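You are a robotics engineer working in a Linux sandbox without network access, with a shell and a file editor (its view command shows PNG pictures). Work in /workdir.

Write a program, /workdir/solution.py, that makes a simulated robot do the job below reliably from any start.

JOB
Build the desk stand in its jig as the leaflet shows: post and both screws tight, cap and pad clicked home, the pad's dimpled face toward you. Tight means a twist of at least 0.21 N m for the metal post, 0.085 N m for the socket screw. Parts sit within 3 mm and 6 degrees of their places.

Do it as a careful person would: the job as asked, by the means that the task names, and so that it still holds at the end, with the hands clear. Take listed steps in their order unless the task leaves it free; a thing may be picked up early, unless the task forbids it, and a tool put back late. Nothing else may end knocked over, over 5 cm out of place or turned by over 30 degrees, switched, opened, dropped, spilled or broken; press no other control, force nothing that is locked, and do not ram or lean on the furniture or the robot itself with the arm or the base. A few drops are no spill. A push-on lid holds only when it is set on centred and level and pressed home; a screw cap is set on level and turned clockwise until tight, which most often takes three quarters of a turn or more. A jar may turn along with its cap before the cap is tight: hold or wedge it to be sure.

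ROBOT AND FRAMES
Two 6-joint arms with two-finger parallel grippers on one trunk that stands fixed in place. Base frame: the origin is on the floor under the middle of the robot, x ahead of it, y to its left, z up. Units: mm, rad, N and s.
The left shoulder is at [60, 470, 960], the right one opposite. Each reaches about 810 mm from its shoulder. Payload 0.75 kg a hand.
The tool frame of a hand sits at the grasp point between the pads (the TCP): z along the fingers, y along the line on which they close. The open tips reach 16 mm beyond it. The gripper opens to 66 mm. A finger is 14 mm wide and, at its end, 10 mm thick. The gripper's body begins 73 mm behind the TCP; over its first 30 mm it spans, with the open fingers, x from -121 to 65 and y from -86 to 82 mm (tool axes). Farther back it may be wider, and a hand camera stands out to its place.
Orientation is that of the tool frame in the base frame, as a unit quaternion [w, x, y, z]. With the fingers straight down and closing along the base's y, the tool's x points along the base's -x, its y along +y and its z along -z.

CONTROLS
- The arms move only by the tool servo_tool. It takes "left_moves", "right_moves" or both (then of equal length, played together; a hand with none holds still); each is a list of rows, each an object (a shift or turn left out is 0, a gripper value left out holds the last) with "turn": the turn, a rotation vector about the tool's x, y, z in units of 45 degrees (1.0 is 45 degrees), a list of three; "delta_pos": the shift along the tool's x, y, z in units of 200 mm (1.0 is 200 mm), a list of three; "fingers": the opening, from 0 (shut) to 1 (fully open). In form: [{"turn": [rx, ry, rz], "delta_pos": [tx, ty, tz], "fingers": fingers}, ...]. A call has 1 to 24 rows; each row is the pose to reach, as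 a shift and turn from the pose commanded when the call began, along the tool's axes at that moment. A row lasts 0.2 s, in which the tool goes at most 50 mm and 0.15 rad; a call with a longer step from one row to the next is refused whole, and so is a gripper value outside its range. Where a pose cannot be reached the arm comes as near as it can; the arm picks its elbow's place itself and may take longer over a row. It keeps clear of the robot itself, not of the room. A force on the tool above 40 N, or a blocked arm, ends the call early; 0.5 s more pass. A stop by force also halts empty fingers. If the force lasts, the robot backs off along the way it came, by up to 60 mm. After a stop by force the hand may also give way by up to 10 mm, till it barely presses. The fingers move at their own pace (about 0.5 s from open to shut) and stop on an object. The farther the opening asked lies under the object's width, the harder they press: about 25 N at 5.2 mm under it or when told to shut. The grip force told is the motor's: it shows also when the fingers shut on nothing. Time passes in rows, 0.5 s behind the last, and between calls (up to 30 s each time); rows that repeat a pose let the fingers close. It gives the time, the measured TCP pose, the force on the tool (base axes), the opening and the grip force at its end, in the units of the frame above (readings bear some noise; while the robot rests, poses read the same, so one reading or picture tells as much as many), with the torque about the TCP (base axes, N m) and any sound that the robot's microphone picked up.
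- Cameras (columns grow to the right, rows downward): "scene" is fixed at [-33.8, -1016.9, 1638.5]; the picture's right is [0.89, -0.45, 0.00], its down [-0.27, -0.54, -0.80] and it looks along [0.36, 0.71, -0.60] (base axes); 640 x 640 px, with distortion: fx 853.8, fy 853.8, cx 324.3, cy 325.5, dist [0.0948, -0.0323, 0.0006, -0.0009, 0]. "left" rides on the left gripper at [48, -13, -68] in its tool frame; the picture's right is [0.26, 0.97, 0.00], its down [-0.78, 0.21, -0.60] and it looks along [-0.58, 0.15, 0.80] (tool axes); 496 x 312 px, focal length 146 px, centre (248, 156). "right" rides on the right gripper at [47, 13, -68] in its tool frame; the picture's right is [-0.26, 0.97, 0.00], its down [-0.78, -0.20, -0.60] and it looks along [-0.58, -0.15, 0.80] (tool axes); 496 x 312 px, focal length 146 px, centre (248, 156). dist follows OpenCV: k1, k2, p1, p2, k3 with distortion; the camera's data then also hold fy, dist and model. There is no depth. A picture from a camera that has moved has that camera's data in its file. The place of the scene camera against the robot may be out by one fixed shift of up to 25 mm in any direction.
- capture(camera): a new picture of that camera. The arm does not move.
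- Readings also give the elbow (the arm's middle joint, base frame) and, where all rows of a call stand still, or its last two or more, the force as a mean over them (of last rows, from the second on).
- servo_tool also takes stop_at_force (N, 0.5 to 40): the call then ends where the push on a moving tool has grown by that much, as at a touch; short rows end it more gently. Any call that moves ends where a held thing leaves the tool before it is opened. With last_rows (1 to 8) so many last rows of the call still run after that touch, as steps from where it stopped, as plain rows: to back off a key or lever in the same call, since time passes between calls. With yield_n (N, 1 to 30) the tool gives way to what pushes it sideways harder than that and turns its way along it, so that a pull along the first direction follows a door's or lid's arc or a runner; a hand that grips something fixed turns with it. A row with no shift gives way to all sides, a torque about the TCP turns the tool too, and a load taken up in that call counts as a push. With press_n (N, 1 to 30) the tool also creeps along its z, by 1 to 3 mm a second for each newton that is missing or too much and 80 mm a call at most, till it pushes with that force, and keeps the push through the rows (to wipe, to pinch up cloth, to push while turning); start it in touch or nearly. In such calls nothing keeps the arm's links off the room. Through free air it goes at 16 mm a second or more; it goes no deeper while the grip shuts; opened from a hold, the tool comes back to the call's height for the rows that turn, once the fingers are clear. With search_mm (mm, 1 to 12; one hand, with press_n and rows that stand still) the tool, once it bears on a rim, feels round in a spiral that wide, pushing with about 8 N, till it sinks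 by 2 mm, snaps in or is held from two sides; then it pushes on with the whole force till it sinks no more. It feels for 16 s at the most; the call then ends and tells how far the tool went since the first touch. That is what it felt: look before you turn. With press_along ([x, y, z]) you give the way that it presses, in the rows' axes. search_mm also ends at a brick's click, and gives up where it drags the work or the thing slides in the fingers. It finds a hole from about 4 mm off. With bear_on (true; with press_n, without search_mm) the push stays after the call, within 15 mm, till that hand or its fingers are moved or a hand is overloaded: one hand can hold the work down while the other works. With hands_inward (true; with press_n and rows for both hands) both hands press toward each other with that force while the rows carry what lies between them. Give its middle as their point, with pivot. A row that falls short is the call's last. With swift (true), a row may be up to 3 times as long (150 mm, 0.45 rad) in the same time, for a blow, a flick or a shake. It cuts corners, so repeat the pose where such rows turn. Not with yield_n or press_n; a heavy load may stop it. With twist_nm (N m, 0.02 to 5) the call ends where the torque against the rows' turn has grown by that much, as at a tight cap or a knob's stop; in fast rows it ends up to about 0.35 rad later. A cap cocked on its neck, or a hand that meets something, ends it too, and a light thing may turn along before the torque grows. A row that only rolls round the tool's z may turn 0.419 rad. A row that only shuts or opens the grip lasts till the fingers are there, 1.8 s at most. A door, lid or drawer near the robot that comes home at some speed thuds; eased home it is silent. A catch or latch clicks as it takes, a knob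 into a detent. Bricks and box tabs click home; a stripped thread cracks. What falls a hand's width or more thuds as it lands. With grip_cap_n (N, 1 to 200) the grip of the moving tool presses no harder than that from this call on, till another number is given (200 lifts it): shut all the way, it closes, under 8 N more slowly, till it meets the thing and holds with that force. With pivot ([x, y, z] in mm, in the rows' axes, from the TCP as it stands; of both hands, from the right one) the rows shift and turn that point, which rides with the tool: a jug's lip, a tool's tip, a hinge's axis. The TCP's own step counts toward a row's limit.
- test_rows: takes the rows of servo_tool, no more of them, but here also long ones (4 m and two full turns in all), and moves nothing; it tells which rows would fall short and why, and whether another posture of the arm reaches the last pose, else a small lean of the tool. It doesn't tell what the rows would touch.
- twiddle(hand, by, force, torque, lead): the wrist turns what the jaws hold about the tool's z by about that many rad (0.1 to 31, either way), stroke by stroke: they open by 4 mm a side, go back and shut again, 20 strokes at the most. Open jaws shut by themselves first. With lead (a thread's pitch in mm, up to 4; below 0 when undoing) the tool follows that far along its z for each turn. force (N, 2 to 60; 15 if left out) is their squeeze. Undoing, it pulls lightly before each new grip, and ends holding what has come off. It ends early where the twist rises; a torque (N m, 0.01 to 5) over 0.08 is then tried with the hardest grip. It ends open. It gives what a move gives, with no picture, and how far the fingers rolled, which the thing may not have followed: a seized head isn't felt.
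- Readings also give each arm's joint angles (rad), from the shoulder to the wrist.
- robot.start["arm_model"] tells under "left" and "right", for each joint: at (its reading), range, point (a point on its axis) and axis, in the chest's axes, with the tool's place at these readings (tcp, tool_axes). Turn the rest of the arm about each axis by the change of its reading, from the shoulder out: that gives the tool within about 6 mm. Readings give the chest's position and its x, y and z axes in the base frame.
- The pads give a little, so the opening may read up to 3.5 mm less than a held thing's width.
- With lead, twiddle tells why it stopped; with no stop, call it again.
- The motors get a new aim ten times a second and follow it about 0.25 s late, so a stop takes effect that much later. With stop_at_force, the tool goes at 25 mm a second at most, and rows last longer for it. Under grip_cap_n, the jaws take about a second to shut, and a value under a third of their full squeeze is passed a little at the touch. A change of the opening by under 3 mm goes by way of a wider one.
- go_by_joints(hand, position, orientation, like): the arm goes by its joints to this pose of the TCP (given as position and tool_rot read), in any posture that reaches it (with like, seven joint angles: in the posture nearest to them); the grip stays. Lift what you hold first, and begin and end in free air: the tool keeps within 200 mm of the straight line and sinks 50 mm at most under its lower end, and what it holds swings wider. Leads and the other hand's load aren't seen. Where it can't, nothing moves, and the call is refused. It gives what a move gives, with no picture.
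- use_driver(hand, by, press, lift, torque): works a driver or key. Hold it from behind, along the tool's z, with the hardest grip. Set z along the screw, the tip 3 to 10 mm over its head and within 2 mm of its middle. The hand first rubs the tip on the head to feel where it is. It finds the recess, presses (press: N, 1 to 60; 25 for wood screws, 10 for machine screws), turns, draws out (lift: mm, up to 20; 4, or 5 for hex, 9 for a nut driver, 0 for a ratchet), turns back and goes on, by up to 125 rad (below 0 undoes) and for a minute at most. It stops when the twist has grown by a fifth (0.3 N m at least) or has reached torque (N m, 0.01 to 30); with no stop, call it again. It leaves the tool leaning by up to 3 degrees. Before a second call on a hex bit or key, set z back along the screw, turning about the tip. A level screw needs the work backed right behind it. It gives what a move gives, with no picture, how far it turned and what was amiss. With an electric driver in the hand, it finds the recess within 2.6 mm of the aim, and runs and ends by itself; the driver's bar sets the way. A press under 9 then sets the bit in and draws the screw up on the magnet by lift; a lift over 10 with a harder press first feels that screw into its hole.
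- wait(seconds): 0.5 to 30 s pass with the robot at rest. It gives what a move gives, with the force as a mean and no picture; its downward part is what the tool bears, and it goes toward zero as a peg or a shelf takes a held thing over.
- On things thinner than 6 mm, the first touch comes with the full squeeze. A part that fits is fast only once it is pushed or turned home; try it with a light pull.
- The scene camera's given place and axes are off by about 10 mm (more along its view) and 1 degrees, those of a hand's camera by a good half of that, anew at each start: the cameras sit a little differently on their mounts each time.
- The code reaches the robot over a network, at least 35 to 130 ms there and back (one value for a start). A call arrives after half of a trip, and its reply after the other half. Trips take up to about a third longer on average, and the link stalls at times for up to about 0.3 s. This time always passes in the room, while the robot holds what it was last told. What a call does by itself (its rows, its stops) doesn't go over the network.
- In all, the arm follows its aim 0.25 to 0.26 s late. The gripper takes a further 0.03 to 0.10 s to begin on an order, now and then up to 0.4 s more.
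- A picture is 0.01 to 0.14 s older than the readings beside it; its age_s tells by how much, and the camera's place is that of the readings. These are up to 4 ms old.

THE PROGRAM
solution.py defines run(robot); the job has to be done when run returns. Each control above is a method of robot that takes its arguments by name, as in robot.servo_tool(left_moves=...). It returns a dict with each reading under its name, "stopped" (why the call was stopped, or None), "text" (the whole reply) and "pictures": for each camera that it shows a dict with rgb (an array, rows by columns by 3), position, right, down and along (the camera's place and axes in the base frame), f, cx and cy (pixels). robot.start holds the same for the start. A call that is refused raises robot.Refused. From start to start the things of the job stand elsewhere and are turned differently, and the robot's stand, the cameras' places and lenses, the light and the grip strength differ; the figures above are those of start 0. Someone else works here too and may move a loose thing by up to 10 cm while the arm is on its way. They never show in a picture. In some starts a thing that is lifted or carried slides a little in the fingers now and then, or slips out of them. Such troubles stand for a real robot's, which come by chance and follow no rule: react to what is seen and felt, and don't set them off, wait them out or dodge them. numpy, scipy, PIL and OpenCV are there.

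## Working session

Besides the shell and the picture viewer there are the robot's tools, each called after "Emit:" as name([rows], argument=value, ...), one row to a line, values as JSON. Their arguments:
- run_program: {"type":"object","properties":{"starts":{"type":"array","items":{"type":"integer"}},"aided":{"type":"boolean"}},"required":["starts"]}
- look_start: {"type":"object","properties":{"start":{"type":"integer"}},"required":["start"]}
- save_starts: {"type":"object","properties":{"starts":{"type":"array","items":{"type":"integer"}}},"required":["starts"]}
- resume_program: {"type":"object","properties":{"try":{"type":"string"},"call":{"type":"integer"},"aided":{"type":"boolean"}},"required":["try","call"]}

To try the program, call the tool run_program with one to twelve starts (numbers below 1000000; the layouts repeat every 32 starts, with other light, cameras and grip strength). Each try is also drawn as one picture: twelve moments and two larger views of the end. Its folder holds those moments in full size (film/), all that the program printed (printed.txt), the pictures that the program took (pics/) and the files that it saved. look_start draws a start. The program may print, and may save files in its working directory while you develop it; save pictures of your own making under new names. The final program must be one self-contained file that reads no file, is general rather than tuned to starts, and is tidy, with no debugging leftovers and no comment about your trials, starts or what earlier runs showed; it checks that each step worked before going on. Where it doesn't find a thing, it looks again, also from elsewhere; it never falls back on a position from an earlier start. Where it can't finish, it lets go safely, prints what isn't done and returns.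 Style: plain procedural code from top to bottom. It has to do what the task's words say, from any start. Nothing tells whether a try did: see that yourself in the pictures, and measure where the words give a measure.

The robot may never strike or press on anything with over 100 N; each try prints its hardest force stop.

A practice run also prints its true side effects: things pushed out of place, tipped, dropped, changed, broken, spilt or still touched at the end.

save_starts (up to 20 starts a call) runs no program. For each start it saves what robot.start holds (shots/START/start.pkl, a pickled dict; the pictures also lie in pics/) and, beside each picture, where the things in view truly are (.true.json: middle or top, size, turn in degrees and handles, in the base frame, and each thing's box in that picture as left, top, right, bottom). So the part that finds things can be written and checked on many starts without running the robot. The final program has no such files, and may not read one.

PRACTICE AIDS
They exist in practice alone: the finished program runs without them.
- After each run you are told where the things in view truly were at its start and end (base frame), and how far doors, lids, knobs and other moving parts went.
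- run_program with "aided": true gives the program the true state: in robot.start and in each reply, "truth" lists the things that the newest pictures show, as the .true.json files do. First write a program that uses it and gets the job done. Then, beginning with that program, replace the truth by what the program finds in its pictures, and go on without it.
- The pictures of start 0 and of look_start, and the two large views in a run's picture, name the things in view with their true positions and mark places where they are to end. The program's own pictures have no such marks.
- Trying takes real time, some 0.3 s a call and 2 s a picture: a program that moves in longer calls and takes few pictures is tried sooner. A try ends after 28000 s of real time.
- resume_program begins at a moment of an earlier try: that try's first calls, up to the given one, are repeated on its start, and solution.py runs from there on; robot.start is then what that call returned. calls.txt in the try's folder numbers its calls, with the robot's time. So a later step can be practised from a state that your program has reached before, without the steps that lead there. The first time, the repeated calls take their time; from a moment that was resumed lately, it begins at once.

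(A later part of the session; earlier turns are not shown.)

```bash
cd /workdir && cat src/p6_handling*
```

```text
# ---------------------------------------------------------------- choosing a grip

ALL_ROUND, LENGTHWISE, CROSSWISE = range(24), (0, 12), (6, 18)
# Where a part may be pinched: along it, the fingertips' height on it, its width there, the headings, the cost.
GRIPS = {
    'foot': [(0, 16, 15.6, ALL_ROUND, 0)],
    'weight': [(0, .3, 56, ALL_ROUND, 0)],
    'dome': [(0, 25, 39, ALL_ROUND, 0)],
    'post': [(0, 63, 32, ALL_ROUND, 0), (0, 91, 21.2, ALL_ROUND, 1)],
    'sleeve': [(0, 59, 40, ALL_ROUND, 0)],
    'collar': [(0, 3, 42, ALL_ROUND, 0), (50, 19, 10.2, ALL_ROUND, 30)],
    'cap': [(0, 2, 39.2, ALL_ROUND, 0)],
    'nylon': [(0, -7, 24, ALL_ROUND, 0), (0, .3, 24, ALL_ROUND, 20)],
    'arm': [(35, 2, 17.5, LENGTHWISE, 0), (89, 19, 10.2, ALL_ROUND, 30)],
    'cup': [(0, .6, 22, ALL_ROUND, 0)],
    'screw': [(0, 12, 9.6, ALL_ROUND, 0)],
    'holder': [(34, 13, 17.5, LENGTHWISE, 0), (0, 2, 24, ALL_ROUND, 2), (34, 17, 24, CROSSWISE, 3)],
    'pad': [(0, 90, 8, LENGTHWISE, 0), (0, 70, 8, LENGTHWISE, 1)],
}
LYING_GRIPS = {'post': [(-3, 9, 32, LENGTHWISE, 0)], 'sleeve': [(0, 13, 40, LENGTHWISE, 0)],
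               'screw': [(6, .8, 9.6, LENGTHWISE, 0), (.2, .8, 18.5, CROSSWISE, 6)]}
SQUEEZE = {'nylon': 6}
# Where each part ends: on what, where on it, how far above that its way is free, and where it begins to fit closely.
SEATS = {
    'foot': ('jig', at(z=8), 5, 5),
    'weight1': ('foot', at(z=4), 48, 31),
    'weight2': ('foot', at(z=10), 42, 25),
    'dome': ('foot', at(z=4), 48, 18.5),
    'post': ('foot', at(z=42), 10, 10),
    'sleeve': ('post', at(), 111, 81),
    'collar': ('post', at(z=81.7), 30, 30),
    'cap': ('post', at(z=102), 9, 9),
    'nylon1': ('collar', at(50, 0, 12), 19, 19),
    'arm': ('collar', at(50, 0, 14), 17, 17),
    'cup1': ('arm', at(z=13.3), 4.4, 4.4),
    'nylon2': ('arm', at(89, 0, 13.3), 19, 19),
    'screw1': ('cup1', at(z=.2), 6, 5.7),
    'holder': ('arm', at(89, 0, 15.3), 17, 17),
    'cup2': ('holder', at(z=13.3), 4.4, 4.4),
    'screw2': ('cup2', at(z=.2), 6, 5.7),
    'pad': ('holder', at(34, 0, 11.5), 20.5, 20.5),
}
HEADINGS = np.arange(0, 360, 15) * DEG
TILTS = np.array([0, 6, 12, 18, 24, 30, 36, 42, 48, -12, -24, -36]) * DEG
RELAY_COST = 5
# How much wider than a part the fingers open: as a rule, and where room is short.
SPARES = (18, 8)
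SMALL, STURDY = ('nylon', 'cup', 'screw'), ('foot', 'weight', 'dome', 'post', 'sleeve', 'collar', 'cap')


def seat_of(name):
    """Where a part is to end, turned as the jig is."""
    base, place = SEATS[name][:2]
    T, jig = pose_of(base) @ place, pose_of('jig')
    if name in FORKS:
        way = apply(jig, FORKS[name]) - T[:3, 3]
        return at(*T[:3, 3], np.arctan2(way[1], way[0]))
    return T @ at(yaw=yaw_of(jig) - yaw_of(T))


def lift_for(name):
    return 45 if name == 'pad' else 25


@functools.cache
def grips_of(kind, lying):
    """The tool's poses on a part, its widths and the costs, in rows that differ only by a turn about the part's axis."""
    grips, widths, costs = [], [], []
    for along, tips, width, headings, cost in (LYING_GRIPS if lying else GRIPS)[kind]:
        fingers = np.vstack([finger_points(FINGER_POINTS, side, width + 4) for side in (-1, 1)])
        for tilt, ahead in itertools.product(TILTS, HEADINGS[list(headings)] if lying else [0]):
            point = np.array([along, 0, tips + 6.8 * np.cos(tilt) + 4.3 * abs(np.sin(tilt))])
            grips.append([at(yaw=turn) @ invert(LYING[kind]) @ tool_pose(point, ahead, tilt) if lying else tool_pose(point, turn, tilt)
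                          for turn in HEADINGS])
            widths.append(width)
            costs.append([cost + (tilt / .5) ** 2 if (lying or k in headings) and clearance(SHAPES[kind], apply(grip, fingers)).min() > 0
                          else FREE for k, grip in enumerate(grips[-1])])
    return np.array(grips), widths, np.array(costs)


def grips_on(name):
    return grips_of(kind_of(name), kind_of(name) in LYING and is_lying(pose_of(name)))


def resting(name):
    return levelled(name, pose_of(name))


def grip_room(name, hand, poses, gap, lift):
    return np.minimum(*(arm_room(hand, [raised(T, up) for T in poses], min(OPENING, gap), [name]) for up in (0, lift)))


def efforts(name, pose, lift=25, spares=SPARES):
    """For each hand and grip, what it costs to hold a part at a pose and to lift it from there; FREE where it can't."""
    grips, widths, own = grips_on(name)
    costs = np.full((len(HANDS), *own.shape), FREE)
    for h, hand in enumerate(HANDS):
        for row, poses in enumerate(pose @ grips):
            able = [k for k, T in enumerate(poses)
                    if own[row, k] < FREE and abs(T[2, 1]) < .3 and joints_allow(hand, T) and joints_allow(hand, raised(T, lift))]
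            for narrow, spare in enumerate(spares):
                room = grip_room(name, hand, poses[able], widths[row] + spare, lift) if able else []
                for k, free in zip(able, room):
                    q, far = joints_for(hand, poses[k]), max(0, stretch(hand, poses[k]) - 545)
                    if free > 0:
                        costs[h, row, k] = ((q[5] / 2.2) ** 2 + (q[3] / .8) ** 2 + (far / 25) ** 2 + 8 * abs(poses[k, 2, 1])
                                            + 6 / (free + 1) + 6 * narrow)
                able = [k for k, free in zip(able, room) if -spare / 3 < free <= 0]
    return costs


def best_way(name, taking, giving=0., precise=True):
    """The cheapest hand and grip for a carry. A round part may arrive at any turn; a precise carry wants a view from above."""
    grips, widths, own = grips_on(name)
    giving = giving + np.zeros_like(taking)
    if precise:
        eyes = (grips @ MOUNT['right'])[..., :3, 3]
        giving += own + (np.arctan2(np.hypot(eyes[..., 0], eyes[..., 1]), eyes[..., 2]) / .7) ** 2
    taking = taking + (0 if precise else np.minimum(own, 2 + own / 8))
    total = taking + (giving.min(2, keepdims=True) if kind_of(name) in ROUND else giving)
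    h, row, k = np.unravel_index(total.argmin(), total.shape)
    turn = HEADINGS[giving[h, row].argmin()] - HEADINGS[k] if kind_of(name) in ROUND else 0
    return {'cost': total[h, row, k], 'hand': HANDS[h], 'grip': grips[row, k], 'width': widths[row], 'turn': turn, 'spot': None}


def cheapest(name, ways):
    way = min(ways, key=lambda way: way['cost'])
    if way['cost'] >= FREE / 2:
        raise RuntimeError('no grip reaches the ' + name)
    return way


def free_spots(name):
    """Places on the mat, clear of everything, that lie well for one hand or for both."""
    kind = kind_of(name)
    points = np.array([(x, y, TABLE + 9) for x in range(260, 540, 15) for y in range(-450, 400, 15)], float)
    radius = 30 + np.hypot(*(apply(resting(name), OUTLINE[kind]) - middle_of(name, resting(name)))[:, :2].T).max()
    cells = ((points[:, :2] - BENCH[::2]) / CELL).astype(int)
    mat = cv2.blur(state['mat'], (int(radius),) * 2)[tuple(cells.T)]
    points = points[(mat > .8) & (room_round(points, [name]) > radius - 15) & (room_round(points - 8 * UP, [name]) > 8)]
    far = np.array([np.maximum(np.hypot(*(points - SHOULDER[hand])[:, :2].T), 400) for hand in HANDS])
    spots = []
    for order_of_merit in (far[0], far[1], far.max(0), far.max(0), far.max(0)):
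        apart = [p for p in points[np.argsort(order_of_merit)] if all(np.linalg.norm(p - other) > 70 for other in spots)]
        spots += apart[:1]
    return [at(x, y, TABLE) for x, y, _ in spots]


def relay(name, taking, spot, onward):
    """The way to a spot on the mat, with the cost of going on from there."""
    there = efforts(name, spot, lift_for(name))
    way = best_way(name, taking, there, False)
    return dict(way, spot=spot, cost=way['cost'] / 2 + RELAY_COST + onward(there))


def plan_raising(name):
    """The way to stand a fallen part up, or else to lay it so that this can be done."""
    taking, spots = efforts(name, resting(name)), free_spots(name)
    standing = [efforts(name, spot) for spot in spots]
    ways = [dict(best_way(name, taking, there, False), spot=spot) for spot, there in zip(spots, standing)]
    if all(way['cost'] > 3 * RELAY_COST for way in ways):
        ways += [relay(name, taking, spot @ at(yaw=yaw) @ LYING[kind_of(name)],
                       lambda there: best_way(name, there, np.min(standing, axis=0), False)['cost'])
                 for spot in spots[:3] for yaw in HEADINGS[::2]]
    return cheapest(name, ways or [{'cost': FREE}])


def plan_carry(name, direct=False, aside=False):
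    """The way to take a part to its seat, or else to a spot from which that goes better."""
    kind = kind_of(name)
    if kind in LYING and is_lying(pose_of(name)):
        return plan_raising(name)
    taking, lowest = efforts(name, resting(name), lift_for(name)), SEATS[name][3] - 8 if kind == 'nylon' else 2
    giving = 0 if aside else efforts(name, raised(seat_of(name), lowest), SEATS[name][2] + 10 - lowest, [6])
    ways = [best_way(name, taking, FREE if aside else giving)]
    if ways[0]['cost'] > (FREE / 2 if direct or kind in SMALL else RELAY_COST + 5) and kind not in ('pad', 'nylon'):
        ways += [relay(name, taking, spot @ at(yaw=yaw) @ at(*-BALL[kind][0][:2]), lambda there: best_way(name, there, giving)['cost'])
                 for spot in free_spots(name) for yaw in ([0] if kind in ROUND else HEADINGS[::3])]
    return cheapest(name, ways)


# ---------------------------------------------------------------- handling

HOVER, LIGHT, FIRM = 3., 2.8, 3.6
# Where a part is tried on its seat: along the line of sight, where the doubt is greatest, and across it.
PECKS = ((0, 0), (0, 0), (1, 0), (-1, 0), (0, .8), (0, -.8), (1.8, .5), (-1.8, -.5), (1, -1.2), (-1, 1.2))
CREEP, SLIDE = np.array([.5, .1, .5, .5 * DEG, 3 * DEG, .5 * DEG]), np.array([2.5, .1, 2.5, 1.5 * DEG, 7 * DEG, 4 * DEG])


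def grip_pose(name, way, height=0.):
    return within_reach(way['hand'], raised(resting(name) @ way['grip'], height))


def approach(name, way):
    """Brings the open hand over a part. Gives whether the part is there."""
    hand, loose, was = way['hand'], things[name]['on'] is None, pose_of(name)
    clear = top_of(name, was) - apply(grip_pose(name, way), PINCH)[2] + 7
    roomy = grip_room(name, hand, [grip_pose(name, way)], way['width'] + SPARES[0], 25)[0] > -.5
    park(OTHER[hand])
    travel(hand, grip_pose(name, way, clear + 30), gap=min(OPENING, way['width'] + SPARES[0 if roomy else 1]))
    for side, turn in ((2.5, 2), (6, 10)):
        if loose:
            loosen_on_ground(name, side, turn)
        before = middle_of(name, pose_of(name))
        support = look(hand, name)
        if support > SURE or not loose:
            break
    if side > 5 and np.linalg.norm(middle_of(name, pose_of(name)) - before) > 8:
        return False
    if support > .15:
        move(hand, grip_pose(name, way, clear + 6), pace=20)
        support = look(hand, name)
    return support > (SURE if loose else .25)


def grasp(name, way):
    """Takes the fingers down round a part and shuts them."""
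    hand, slack = way['hand'], .65 if kind_of(name) in SMALL else 1.1
    height = pose_of(hand)[2, 3] - grip_pose(name, way)[2, 3]
    move(hand, grip_pose(name, way, height - 4), grip_pose(name, way, 3), pace=12)
    look(hand, name)
    settle(hand, grip_pose(name, way), PINCH, 1.2 * slack, slack, 5)
    for _ in range(3):
        set_gap(hand, 0, SQUEEZE.get(kind_of(name), 200))
        if gap_of(hand) < way['width'] + .5:
            break
    if not -5 < gap_of(hand) - way['width'] < 3:
        open_and_rise(hand, way['width'])
        if name not in state['built']:
            lose(name, False)
        raise RuntimeError('the fingers missed the ' + name)


def pick(name, way):
    """Grasps a part and lifts it. The fingers centre it between them and set it upright in that direction."""
    hand, grip = way['hand'], way['grip']
    grasp(name, way)
    state['origin'] = dict(way, turn=0, spot=resting(name))
    hand_over(name, hand)
    things[name]['width'] = way['width']
    pinch = at(*apply(grip, PINCH), np.arctan2(-grip[0, 1], grip[1, 1]))
    loosen(name, np.array([.7, 2, .4, 2 * DEG, 1.5 * DEG, 2 * DEG]), pinch)
    pin(name, pinch, hand, invert(grip) @ pinch, np.array([FREE, .2, FREE, .7 * DEG, FREE, FREE]))
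    move(hand, within_reach(hand, raised(pose_of(hand), lift_for(name))), pace=10)
    look_at_load(hand)


def look_at_load(hand, jolt=1.):
    """Looks how the held part lies in the fingers. It creeps a little with each jolt, and with a full one it may have slid."""
    name, view = held_by(hand), snapshot(hand)
    pinch = invert(things[name]['pose']) @ frame(p=PINCH)
    loosen(name, jolt * CREEP, pinch)
    loosen(name, spread(0, 0, 0, jolt * {'foot': 4, 'collar': 2}.get(name, 0)), frame(p=pinch[:3, 3]))
    if jolt == 1:
        cov, unmoved = state['cov'].copy(), support_of(view, name, FREE)
        loosen(name, SLIDE, pinch)
        if support_of(view, name, FREE) < unmoved + .05:
            state['cov'] = cov
    track_all(view, name)


def bear_down(hand, push, way, held_up=0.):
    """Sinks by a way at most, until the hand is held up by a push. Gives the mm of command by which it is held up."""
    floor = apply(pose_of(hand), PINCH)[2] - way
    while held_up < push / STIFFNESS and way > 0:
        step = min(way + 1.5, 2 + push / STIFFNESS - held_up, 6)
        held_up += step - sink(hand, step)
        way = apply(pose_of(hand), PINCH)[2] - floor
    return held_up


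def open_and_rise(hand, width):
    set_gap(hand, min(OPENING, width + 14))
    move(hand, within_reach(hand, raised(pose_of(hand), 35)), pace=12)


def set_down(name, way):
    hand, spot = way['hand'], way['spot']

    def over(height):
        return within_reach(hand, raised(spot, height) @ at(yaw=way['turn']) @ invert(things[name]['pose']))

    travel(hand, over(lift_for(name)))
    look_at_load(hand)
    move(hand, over(8), pace=10)
    settle(hand, over(3), PINCH, 3, 1.5, 2)
    bear_down(hand, LIGHT, 12)
    put_loose(name, raised(resting(name), spot[2, 3] - resting(name)[2, 3]))
    open_and_rise(hand, way['width'])
    look(hand, name)


def over_seat(name, height):
    """The tool's pose that has the held part at a height over its seat; a round part keeps the turn that it has."""
    return seat_of(name) @ at(z=height, yaw=state['turn']) @ invert(things[name]['pose'])


def above_seat(name):
    seat = seat_of(name)
    return rot_z(yaw_of(seat)) @ apply(invert(seat), pose_of(name)[:3, 3])


def bring(name, way):
    hand, (_, _, free, close) = way['hand'], SEATS[name]
    state['turn'] = way['turn']
    travel(hand, within_reach(hand, over_seat(name, free + 25)))
    may_have_shifted()
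    look_at_load(hand)
    move(hand, over_seat(name, free + 9), pace=10)
    look_at_load(hand, .3)
    if free > close + 10:
        move(hand, over_seat(name, free + 4), over_seat(name, close + 7), pace=8)
        look_at_load(hand, .3)


def may_have_shifted():
    """The stand has play in its nest, the collar turns on the post, and the arm and the holder swing in their forks."""
    for name, deviations in (('foot', spread(.3, 0, .05, .3)), ('collar', spread(.1, .1, .4, 1.2))):
        if name in state['built']:
            loosen(name, deviations)
    for name in FORKS:
        if name in state['built']:
            base, place = SEATS[name][:2]
            loosen(name, spread(.3, .15, .3, .8), invert(things[name]['pose']) @ at(*FORKS[name]))
            pin(name, at(z=7), base, place @ at(z=7, yaw=yaw_of(invert(pose_of(base)) @ pose_of(name))), spread(.6, FREE, FREE, FREE))


def line_up(name, hand, shift):
    """Holds the part just over its seat, where the shoulder alone will swing it in."""
    spot, (_, _, free, close) = things[name]['pose'][:3, 3], SEATS[name]
    height = HOVER + (free - close if free < close + 10 else 0)

    def goal():
        down = joint_effects(hand, apply(pose_of(hand), spot))[:3, 1]
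        hover = np.clip(above_seat(name)[2] - close, height - 1, height + 1)
        return at(*(hover * down / down[2] + shift)) @ over_seat(name, close)

    slack = .7 if kind_of(name) in STURDY else .55
    for tries in (2, 3, 3):
        settle(hand, goal(), spot, .8 * slack, 1.2, tries)
        look_at_load(hand, .1)
        if is_at(hand, goal(), spot, slack, 1.3):
            break


def wiggle(hand, sway, roll):
    """Sways the wrist round in loops and rolls it to and fro while the hand bears down. Gives how far it sank."""
    tip = apply(pose_of(hand), PINCH)
    aim = at_ease(hand) * (1 - LEAN) + joints_for(hand, state['command'][hand]) * LEAN
    bend = np.linalg.pinv(joint_effects(hand, tip)[:2, 3:5], .2)
    steer(hand, [aim + np.clip(min(k, 19 - k) / 4, 0, 1) * np.r_[0, 0, 0, sway * bend @ [np.cos(k), np.sin(k)], roll * np.sin(.65 * k)]
                 for k in range(21)])
    return tip[2] - apply(pose_of(hand), PINCH)[2]


def work_down(name, hand, floor, enough, firm):
    """Bears the part down toward a floor over its seat. Where it catches, a firm hand wiggles it. Gives whether it got low enough."""
    held_up = 0
    for share in (0, .6, 1) if firm else (0,):
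        if share:
            held_up -= wiggle(hand, 7 * share, 3.5 * DEG * share * (kind_of(name) not in ROUND))
        held_up = bear_down(hand, FIRM if firm or name in SCREWS else LIGHT, above_seat(name)[2] - floor, held_up)
        if above_seat(name)[2] < enough:
            break
    if above_seat(name)[2] > enough - .7:
        may_have_shifted()
        look_at_load(hand, .3 if name in SCREWS else 1)
    return above_seat(name)[2] < enough


def enter(name, hand):
    """Pecks round the seat until the part goes in. A screw first touches the top of its washer, to learn its own height."""
    base, _, _, close = SEATS[name]
    inside = 1.5 if name == 'foot' else close - (6 if kind_of(name) == 'nylon' else 3)
    sight = seat_of(name)[:3, 3] - locate_camera(hand)[0][:3, 3]
    axes = rot_z(np.arctan2(sight[1], sight[0]))[:, :2]
    if name in SCREWS:
        line_up(name, hand, axes @ (0, 5))
        bear_down(hand, FIRM, 12)
        pin(name, np.eye(4), base, at(z=SHAPES['cup'][0][4]), spread(FREE, .2, FREE, FREE))
    for shift in PECKS:
        line_up(name, hand, axes @ shift)
        if work_down(name, hand, inside - .8, inside, kind_of(name) in STURDY):
            return True
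        if name != 'foot' and kind_of(name) != 'nylon':
            inside = max(inside, min(above_seat(name)[2], close + .5) - 2.6)
    return False


def rest_height(name):
    """How far over its seat a part comes to lie: a tower bears it up where the collar droops."""
    return max(0, apply(pose_of('jig'), FORKS[name])[2] - seat_of(name)[2, 3]) if name in FORKS else 0


def lower(name, hand):
    """Takes the entered part down to its seat. Where it lands beside its fork, it is lifted and set down again."""
    rest = rest_height(name)
    while above_seat(name)[2] > rest + 13:
        before = above_seat(name)[2]
        glide(hand, over_seat(name, max(before - 14, rest + 9)))
        if before - above_seat(name)[2] < 1.5:
            break
    for nudge in (0, .8, -.8, 0) if name in FORKS else ():
        if work_down(name, hand, rest - 3, rest + 2, True):
            return True
        jig = pose_of('jig')
        fork = apply(invert(seat_of(name)) @ jig, FORKS[name])[0]
        aside = apply(invert(jig) @ pose_of(name), np.array([fork, 0, 0]))[1]
        glide(hand, at(*jig[:3, 1] * (nudge - .5 * aside)) @ over_seat(name, rest + 10))
    return work_down(name, hand, rest - 3, rest + 2 + (name == 'dome'), True)


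def feed(hand):
    """Works an entered screw down onto its thread."""
    held_up = bear_down(hand, FIRM, 8)
    bear_down(hand, FIRM, 4, held_up - wiggle(hand, 3.5, 0))


def clicks_due(*names):
    """How many of the parts that click, among the built and the named, have not been heard to hold."""
    return len(set(CLICKED) & {*state['built'], *names}) - state['sounds'].count('snap') + state['sounds'].count('pop')


def press_home(name, hand):
    """Presses harder and harder until the part clicks. Gives whether it did, or is down all the same."""
    held_up, snaps = 0, state['sounds'].count('snap')
    if above_seat(name)[2] > 9:
        glide(hand, over_seat(name, 6))
    while clicks_due(name) > 0 and state['sounds'].count('snap') == snaps and held_up < 26 / STIFFNESS:
        held_up += 3.5 - sink(hand, 3.5)
    if held_up > 20:
        sink(hand, 12 - held_up)
    return state['sounds'].count('snap') > snaps or clicks_due(name) <= 0 or above_seat(name)[2] < 3


def go_home(name, hand):
    """Takes a part that has entered all the way down; a washer falls there by itself. Gives whether that worked."""
    if name in SCREWS:
        feed(hand)
    return kind_of(name) in SMALL or (press_home if name in CLICKED else lower)(name, hand)


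def shows_seated(name, view, last, least):
    """Whether a view shows a part, left at a pose, on its seat."""
    seat, kind = seat_of(name), kind_of(name)
    base = 'jig' if name in FORKS else SEATS[name][0]
    pose = invert(pose_of(base)) @ seat @ at(z=rest_height(name), yaw=yaw_of(invert(seat) @ last))
    put(name, base, pose, spread(1.8, .6, 3, 0) if kind == 'cup' else spread(.6, 1.2, 1.5, 0 if kind in ROUND else 4 if name == 'foot' else 2))
    may_have_shifted()
    support, lie = track_all(view, name), to_twist(invert(seat_of(name)) @ pose_of(name))
    if name in CLICKED and clicks_due(name) <= 0:
        return True
    if name == 'foot' and (np.hypot(*lie[3:5]) > 2.2 * DEG or abs(lie[5]) > 4 * DEG) or kind == 'nylon' and not is_pale(view, name):
        return False
    return support > least and np.hypot(*lie[:2]) < (5 if kind == 'cup' else 2.5)


def is_seated(name, hand, last, least=.3):
    """Looks whether a part that has left the hand lies on its seat, if need be from elsewhere too."""
    return shows_seated(name, snapshot(hand), last, least) or any(
        shows_seated(name, view, last, least + .05) for view in peek(np.r_[seat_of(name)[:2, 3], top_of(name, seat_of(name))], .6))


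def let_go(name, way):
    """Opens the hand and looks at the part. Gives whether it lies on its seat."""
    last = pose_of(name)
    hand_over(name, None)
    open_and_rise(way['hand'], way['width'])
    return is_seated(name, way['hand'], last)


def centre(name):
    """Shifts a cup washer that lies beside the middle of its pin, by shutting the fingers round that middle."""
    for _ in range(3):
        off = above_seat(name) * [1, 1, 0]
        if np.linalg.norm(off) < 1:
            break
        closing = (resting(name) @ grips_on(name)[0])[..., :3, 1]
        way = cheapest(name, [best_way(name, efforts(name, resting(name)) + 12 * (1 - (closing @ off) ** 2 / (off @ off)))])
        approach(name, way)
        grasp(name, dict(way, grip=invert(resting(name)) @ at(*-above_seat(name)[:2]) @ resting(name) @ way['grip']))
        open_and_rise(way['hand'], way['width'])
        is_seated(name, way['hand'], pose_of(name))
    base, place = SEATS[name][:2]
    pin(name, np.eye(4), base, place @ at(yaw=yaw_of(invert(pose_of(base)) @ pose_of(name))), spread(FREE, .4, .5, FREE))


def secure():
    """Presses the cap or the pad again where one was heard to pop off."""
    for name in CLICKED * 2:
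        if name in state['built'] and clicks_due() > 0:
            way = cheapest(name, [best_way(name, efforts(name, resting(name)))])
            may_have_shifted()
            approach(name, way)
            grasp(name, way)
            press_home(name, way['hand'])
            open_and_rise(way['hand'], way['width'])


# ---------------------------------------------------------------- tightening

PITCH, ROLL_END = 1.25, 2.35
AXLE = np.array([.8, 0, 16.5])
# What a threaded part bears on and how far over that it ends, where the fingertips may turn it (height and width),
# how far it surely turns freely, the torque beyond friction that shows it tight, and how many grips must find that.
THREADS = {'post': ('foot', 37, ((100, 32), (80, 32), (60, 32)), 22, .26, 1),
           'screw1': ('cup1', -6.6, ((7.2, 9.6),), 37, .04, 3),
           'screw2': ('cup2', -6.6, ((7.2, 9.6),), 37, .04, 3)}


def twist_on(hand):
    return -pose_of(hand)[:3, 2] @ state['reply'][hand + '_moment']


def roll_of(hand):
    return SIDE[hand] * state['joints'][hand][5]


def roll_to(hand, aim, roll, pace):
    start = SIDE[hand] * aim[5]
    angles = np.linspace(start, roll, 2 + int(abs(roll - start) / pace))
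    steer(hand, [aim + (SIDE[hand] * angle - aim[5]) * ROLL for angle in angles])


def wind_up(hand, torque):
    """Turns on in small steps. Gives whether the wrist came to bear the torque."""
    aim, borne = at_ease(hand), [0, 0, 0, 0]
    while len(borne) < 11 and np.mean(borne[-4:]) < torque or len(borne) < 8:
        aim = aim + SIDE[hand] * 4.5 * DEG * ROLL
        steer(hand, [aim])
        borne.append(twist_on(hand))
    relax(hand)
    return np.mean(borne[-4:]) >= torque


def turning_pose(name, hand, height, tilt):
    """The tool over a threaded part with its roll wound back. Its fingers close across the jig and so centre the part."""
    jig, part = pose_of('jig'), pose_of(name)
    point = apply(part, (pose_of(THREADS[name][0])[2, 3] + height - part[2, 3]) * UP)
    point -= jig[:3, 1] * np.clip(apply(invert(jig), point)[1], -1.5, 1.5)
    out = point - SHOULDER[hand]
    heading = np.arctan2(out[1], out[0])
    roll = (heading - yaw_of(jig) + 2.8) % np.pi - 2.8
    return frame(rot_z(heading) @ rot_y(-tilt) @ DOWN, point) @ at(yaw=roll) @ frame(p=-AXLE)


def tighten(name):
    """Turns a part in, stroke by stroke. Near the end the strokes go bit by bit, and the wrist feels for the torque."""
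    base, end, holds, free_turn, torque, proofs = THREADS[name]
    hand = min(HANDS, key=lambda hand: np.linalg.norm(pose_of(name)[:3, 3] - SHOULDER[hand]) - 15 * SIDE[hand] * (name != 'post'))
    choices = [(height, width, tilt) for tilt in np.arange(0, 11, 2) * DEG for height, width in holds]
    height, width, tilt = min(choices, key=lambda c: max(stretch(hand, turning_pose(name, hand, c[0], c[2])) - 575, 0) + 100 * c[2])
    top = pose_of(name)[2, 3] + max(s[4] for s in SHAPES[kind_of(name)]) - pose_of(base)[2, 3]
    gap, idle, tight = width + (10 if name == 'post' else 6.5), [.03] * 3, 0
    things[name].setdefault('turned', 0)

    def over(level):
        return within_reach(hand, turning_pose(name, hand, level, tilt))

    def to_go():
        return max(pose_of(name)[2, 3] - pose_of(base)[2, 3] - end, 0)

    park(OTHER[hand])
    travel(hand, over(top + 25), gap=gap + 4)
    look(hand, name)
    move(hand, over(top + 6), pace=10)
    look(hand, name)
    move(hand, over(top + 3), over(height + 3), pace=10, gap=gap)
    for stroke in range(30):
        if stroke % 3 == 0 or tight or not is_at(hand, over(height + .5 * to_go()), AXLE, 1.2, 2):
            may_have_shifted()
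            look(hand, name)
        settle(hand, over(height + .5 * to_go()), AXLE, .8, .9, 4)
        set_gap(hand, 0)
        start, turned = roll_of(hand), things[name]['turned']
        if not -3.5 < gap_of(hand) - width < 2:
            raise RuntimeError('the fingers missed the ' + name)
        while roll_of(hand) < ROLL_END - .1:
            bearing = at_ease(hand) + (friction(state['joints'][hand])[1] + .1 * DEG * (turned < 5)) * LEAN
            roll_to(hand, bearing, min(max(start + free_turn - turned, roll_of(hand) + .8), ROLL_END), .15 if turned < 2 else .3)
            if turned + roll_of(hand) - start < free_turn - 1:
                idle.append(twist_on(hand))
            if twist_on(hand) > np.median(idle) + max(.7 * torque, .1 * (turned < free_turn - 5)):
                break
        feel = roll_of(hand) < ROLL_END - .1 or twist_on(hand) > np.median(idle) + .7 * torque or tight
        tight = tight + 1 if feel and (name == 'post' or turned > free_turn - 3) and wind_up(hand, np.median(idle) + torque) else 0
        things[name]['turned'] += roll_of(hand) - start
        things[name]['pose'] = raised(things[name]['pose'], -min(.92 * (roll_of(hand) - start) * PITCH / (2 * np.pi), to_go()))
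        loosen(name, spread(.1, .3, .3, 0))
        set_gap(hand, gap)
        if tight == proofs:
            break
        roll_to(hand, at_ease(hand), start, .4)
    move(hand, within_reach(hand, raised(pose_of(hand), top - height + 25)), pace=12)
    if tight < proofs:
        raise RuntimeError('the ' + name + ' did not come tight')
    for part, on, place in [('collar', 'post', SEATS['collar'][1])] * (name == 'screw1') + [(name, base, at(z=end))]:
        loosen(part, spread(0, 1, 2, 0))
        pin(part, np.eye(4), on, place @ at(yaw=yaw_of(invert(pose_of(on)) @ pose_of(part))), spread(FREE, .3, .5, FREE))
    look(hand, name)
```

```bash
cd /workdir && cat src/p7_job*
```

```text
# ---------------------------------------------------------------- the job

def is_over_seat(name, pose):
    return SEATS[name][0] in ('jig', *state['built']) and np.hypot(*(pose - seat_of(name))[:2, 3]) < 12


def is_where_left(name):
    """Looks for a lost part where it last was; for one that left the fingers, on its seat or where it was taken up."""
    last, dropped = state['lost'][name], state['dropped'] == name
    state['dropped'] = None
    if dropped and is_over_seat(name, last):
        return seen_close(name, [raised(seat_of(name), height) for height in np.arange(SEATS[name][3], 0, -6)], 2.5)
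    if dropped and np.hypot(*(last - state['origin']['spot'])[:2, 3]) > 30:
        return False
    return seen_close(name, lies_like(name, state['origin']['spot'] if dropped else last))


def find_again(name):
    """Looks for a part where it was, then round there, then over the whole bench."""
    if name in state['lost'] and is_where_left(name):
        return
    x, y, _ = middle = middle_of(name, state['lost'].get(name, at(450, -80, TABLE)))
    hand = min(HANDS, key=lambda hand: np.linalg.norm(middle - SHOULDER[hand]))
    out = np.arctan2(y - SHOULDER[hand][1], x - SHOULDER[hand][0])
    ring = [(x - 90 * np.cos(a), y - 90 * np.sin(a), a / DEG, 10) for a in out + np.array([-90, -45, 0, 45, 90]) * DEG]
    near = (max(x - 140, BENCH[0]), x + 140, y - 140, y + 140)
    whole = [(hand, [(x + 25, y - 30, heading + 25, tilt) for x, y, heading, tilt in STATIONS[hand]]) for hand in HANDS]
    views = []
    for box, rounds, heights in ((near, [(hand, ring)], (895, 935, 975, 1015)), (BENCH, whole, (935, 975, 1015))):
        for hand, stations in rounds:
            views += tour(hand, stations, heights)
        poses = likely_poses(name, views, plan_views(views, box, 1.8), box, True) if views else []
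        take_reply(state['reply'])
        if any(seen_close(name, lies_like(name, pose)) for _, pose in poses[:3 if box is near else 8]):
            return
    raise RuntimeError('the ' + name + ' is not to be seen')


def take(name, aside=False):
    """Gets a part into a hand that can fit it, by way of a free spot where that is needed, or only sets it aside."""
    for attempt in range(7):
        if name in SCREWS and name in things:
            lose(name, False)
        if name not in things:
            find_again(name)
        way = plan_carry(name, attempt > 2, aside)
        if not approach(name, way):
            lose(name, False)
            continue
        pick(name, way)
        if way['spot'] is not None:
            set_down(name, way)
        if way['spot'] is None or aside:
            return way
    raise RuntimeError('the ' + name + ' could not be taken')


def slid_home(name):
    """Looks whether a part that left the fingers over its seat has found the way down by itself."""
    if state['dropped'] != name or not is_over_seat(name, state['lost'][name]):
        return False
    if not is_seated(name, state['origin']['hand'], state['lost'][name], .42):
        del things[name]
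    return name in things


def fit(name):
    if name not in state['built'] and not slid_home(name):
        way = take(name)
        for _ in range(2):
            bring(name, way)
            if enter(name, way['hand']) and go_home(name, way['hand']):
                break
        else:
            raise RuntimeError('the ' + name + ' did not go home')
        if not let_go(name, way):
            lose(name, True)
            raise RuntimeError('the ' + name + ' is not on its seat')
    state['built'] += [name] * (name not in state['built'])
    state['dropped'] = None
    if kind_of(name) == 'cup':
        centre(name)
    if name in THREADS:
        tighten(name)


def back_off():
    """Puts a held part back where it was, and lifts the hands clear."""
    for hand in HANDS:
        if held_by(hand):
            set_down(held_by(hand), state['origin'])
        elif arm_room(hand, [pose_of(hand)], gap_of(hand))[0] < 15:
            open_and_rise(hand, gap_of(hand) - 8)


def persist(step, *arguments):
    """Does a step, and starts it anew after a trouble."""
    for attempt in range(4):
        try:
            if attempt:
                back_off()
            return step(*arguments)
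        except (RuntimeError, state['robot'].Refused) as trouble:
            print('Trouble:', trouble)
    raise RuntimeError('gave up')


def clear_jig():
    """Sets aside the screws that stand where the foot or the arm is to go."""
    for name in SCREWS:
        x, y, _ = apply(invert(pose_of('jig')), (pose_of(name) if name in things else state['lost'].get(name, at()))[:3, 3])
        if np.hypot(x, y) < 68 or (0 < x < 125 and abs(y) < 45):
            take(name, aside=True)


def build(names):
    for name in names:
        persist(fit, name)
        persist(secure)
        state['done'].append(name)


def withdraw():
    back_off()
    for hand in HANDS:
        park(hand)


def run(robot):
    begin(robot)
    for hand in HANDS:
        seat_camera(view_from(hand, robot.start['pictures'][hand]))
    try:
        persist(survey)
        persist(clear_jig)
        build(SEATS)
        if clicks_due() > 0:
            print('Not done: the cap or the pad has not clicked')
    except RuntimeError:
        print('Not done:', ', '.join(name for name in SEATS if name not in state['done']))
    try:
        persist(withdraw)
    except RuntimeError:
        print('Not done: the hands are not back at the sides')
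```

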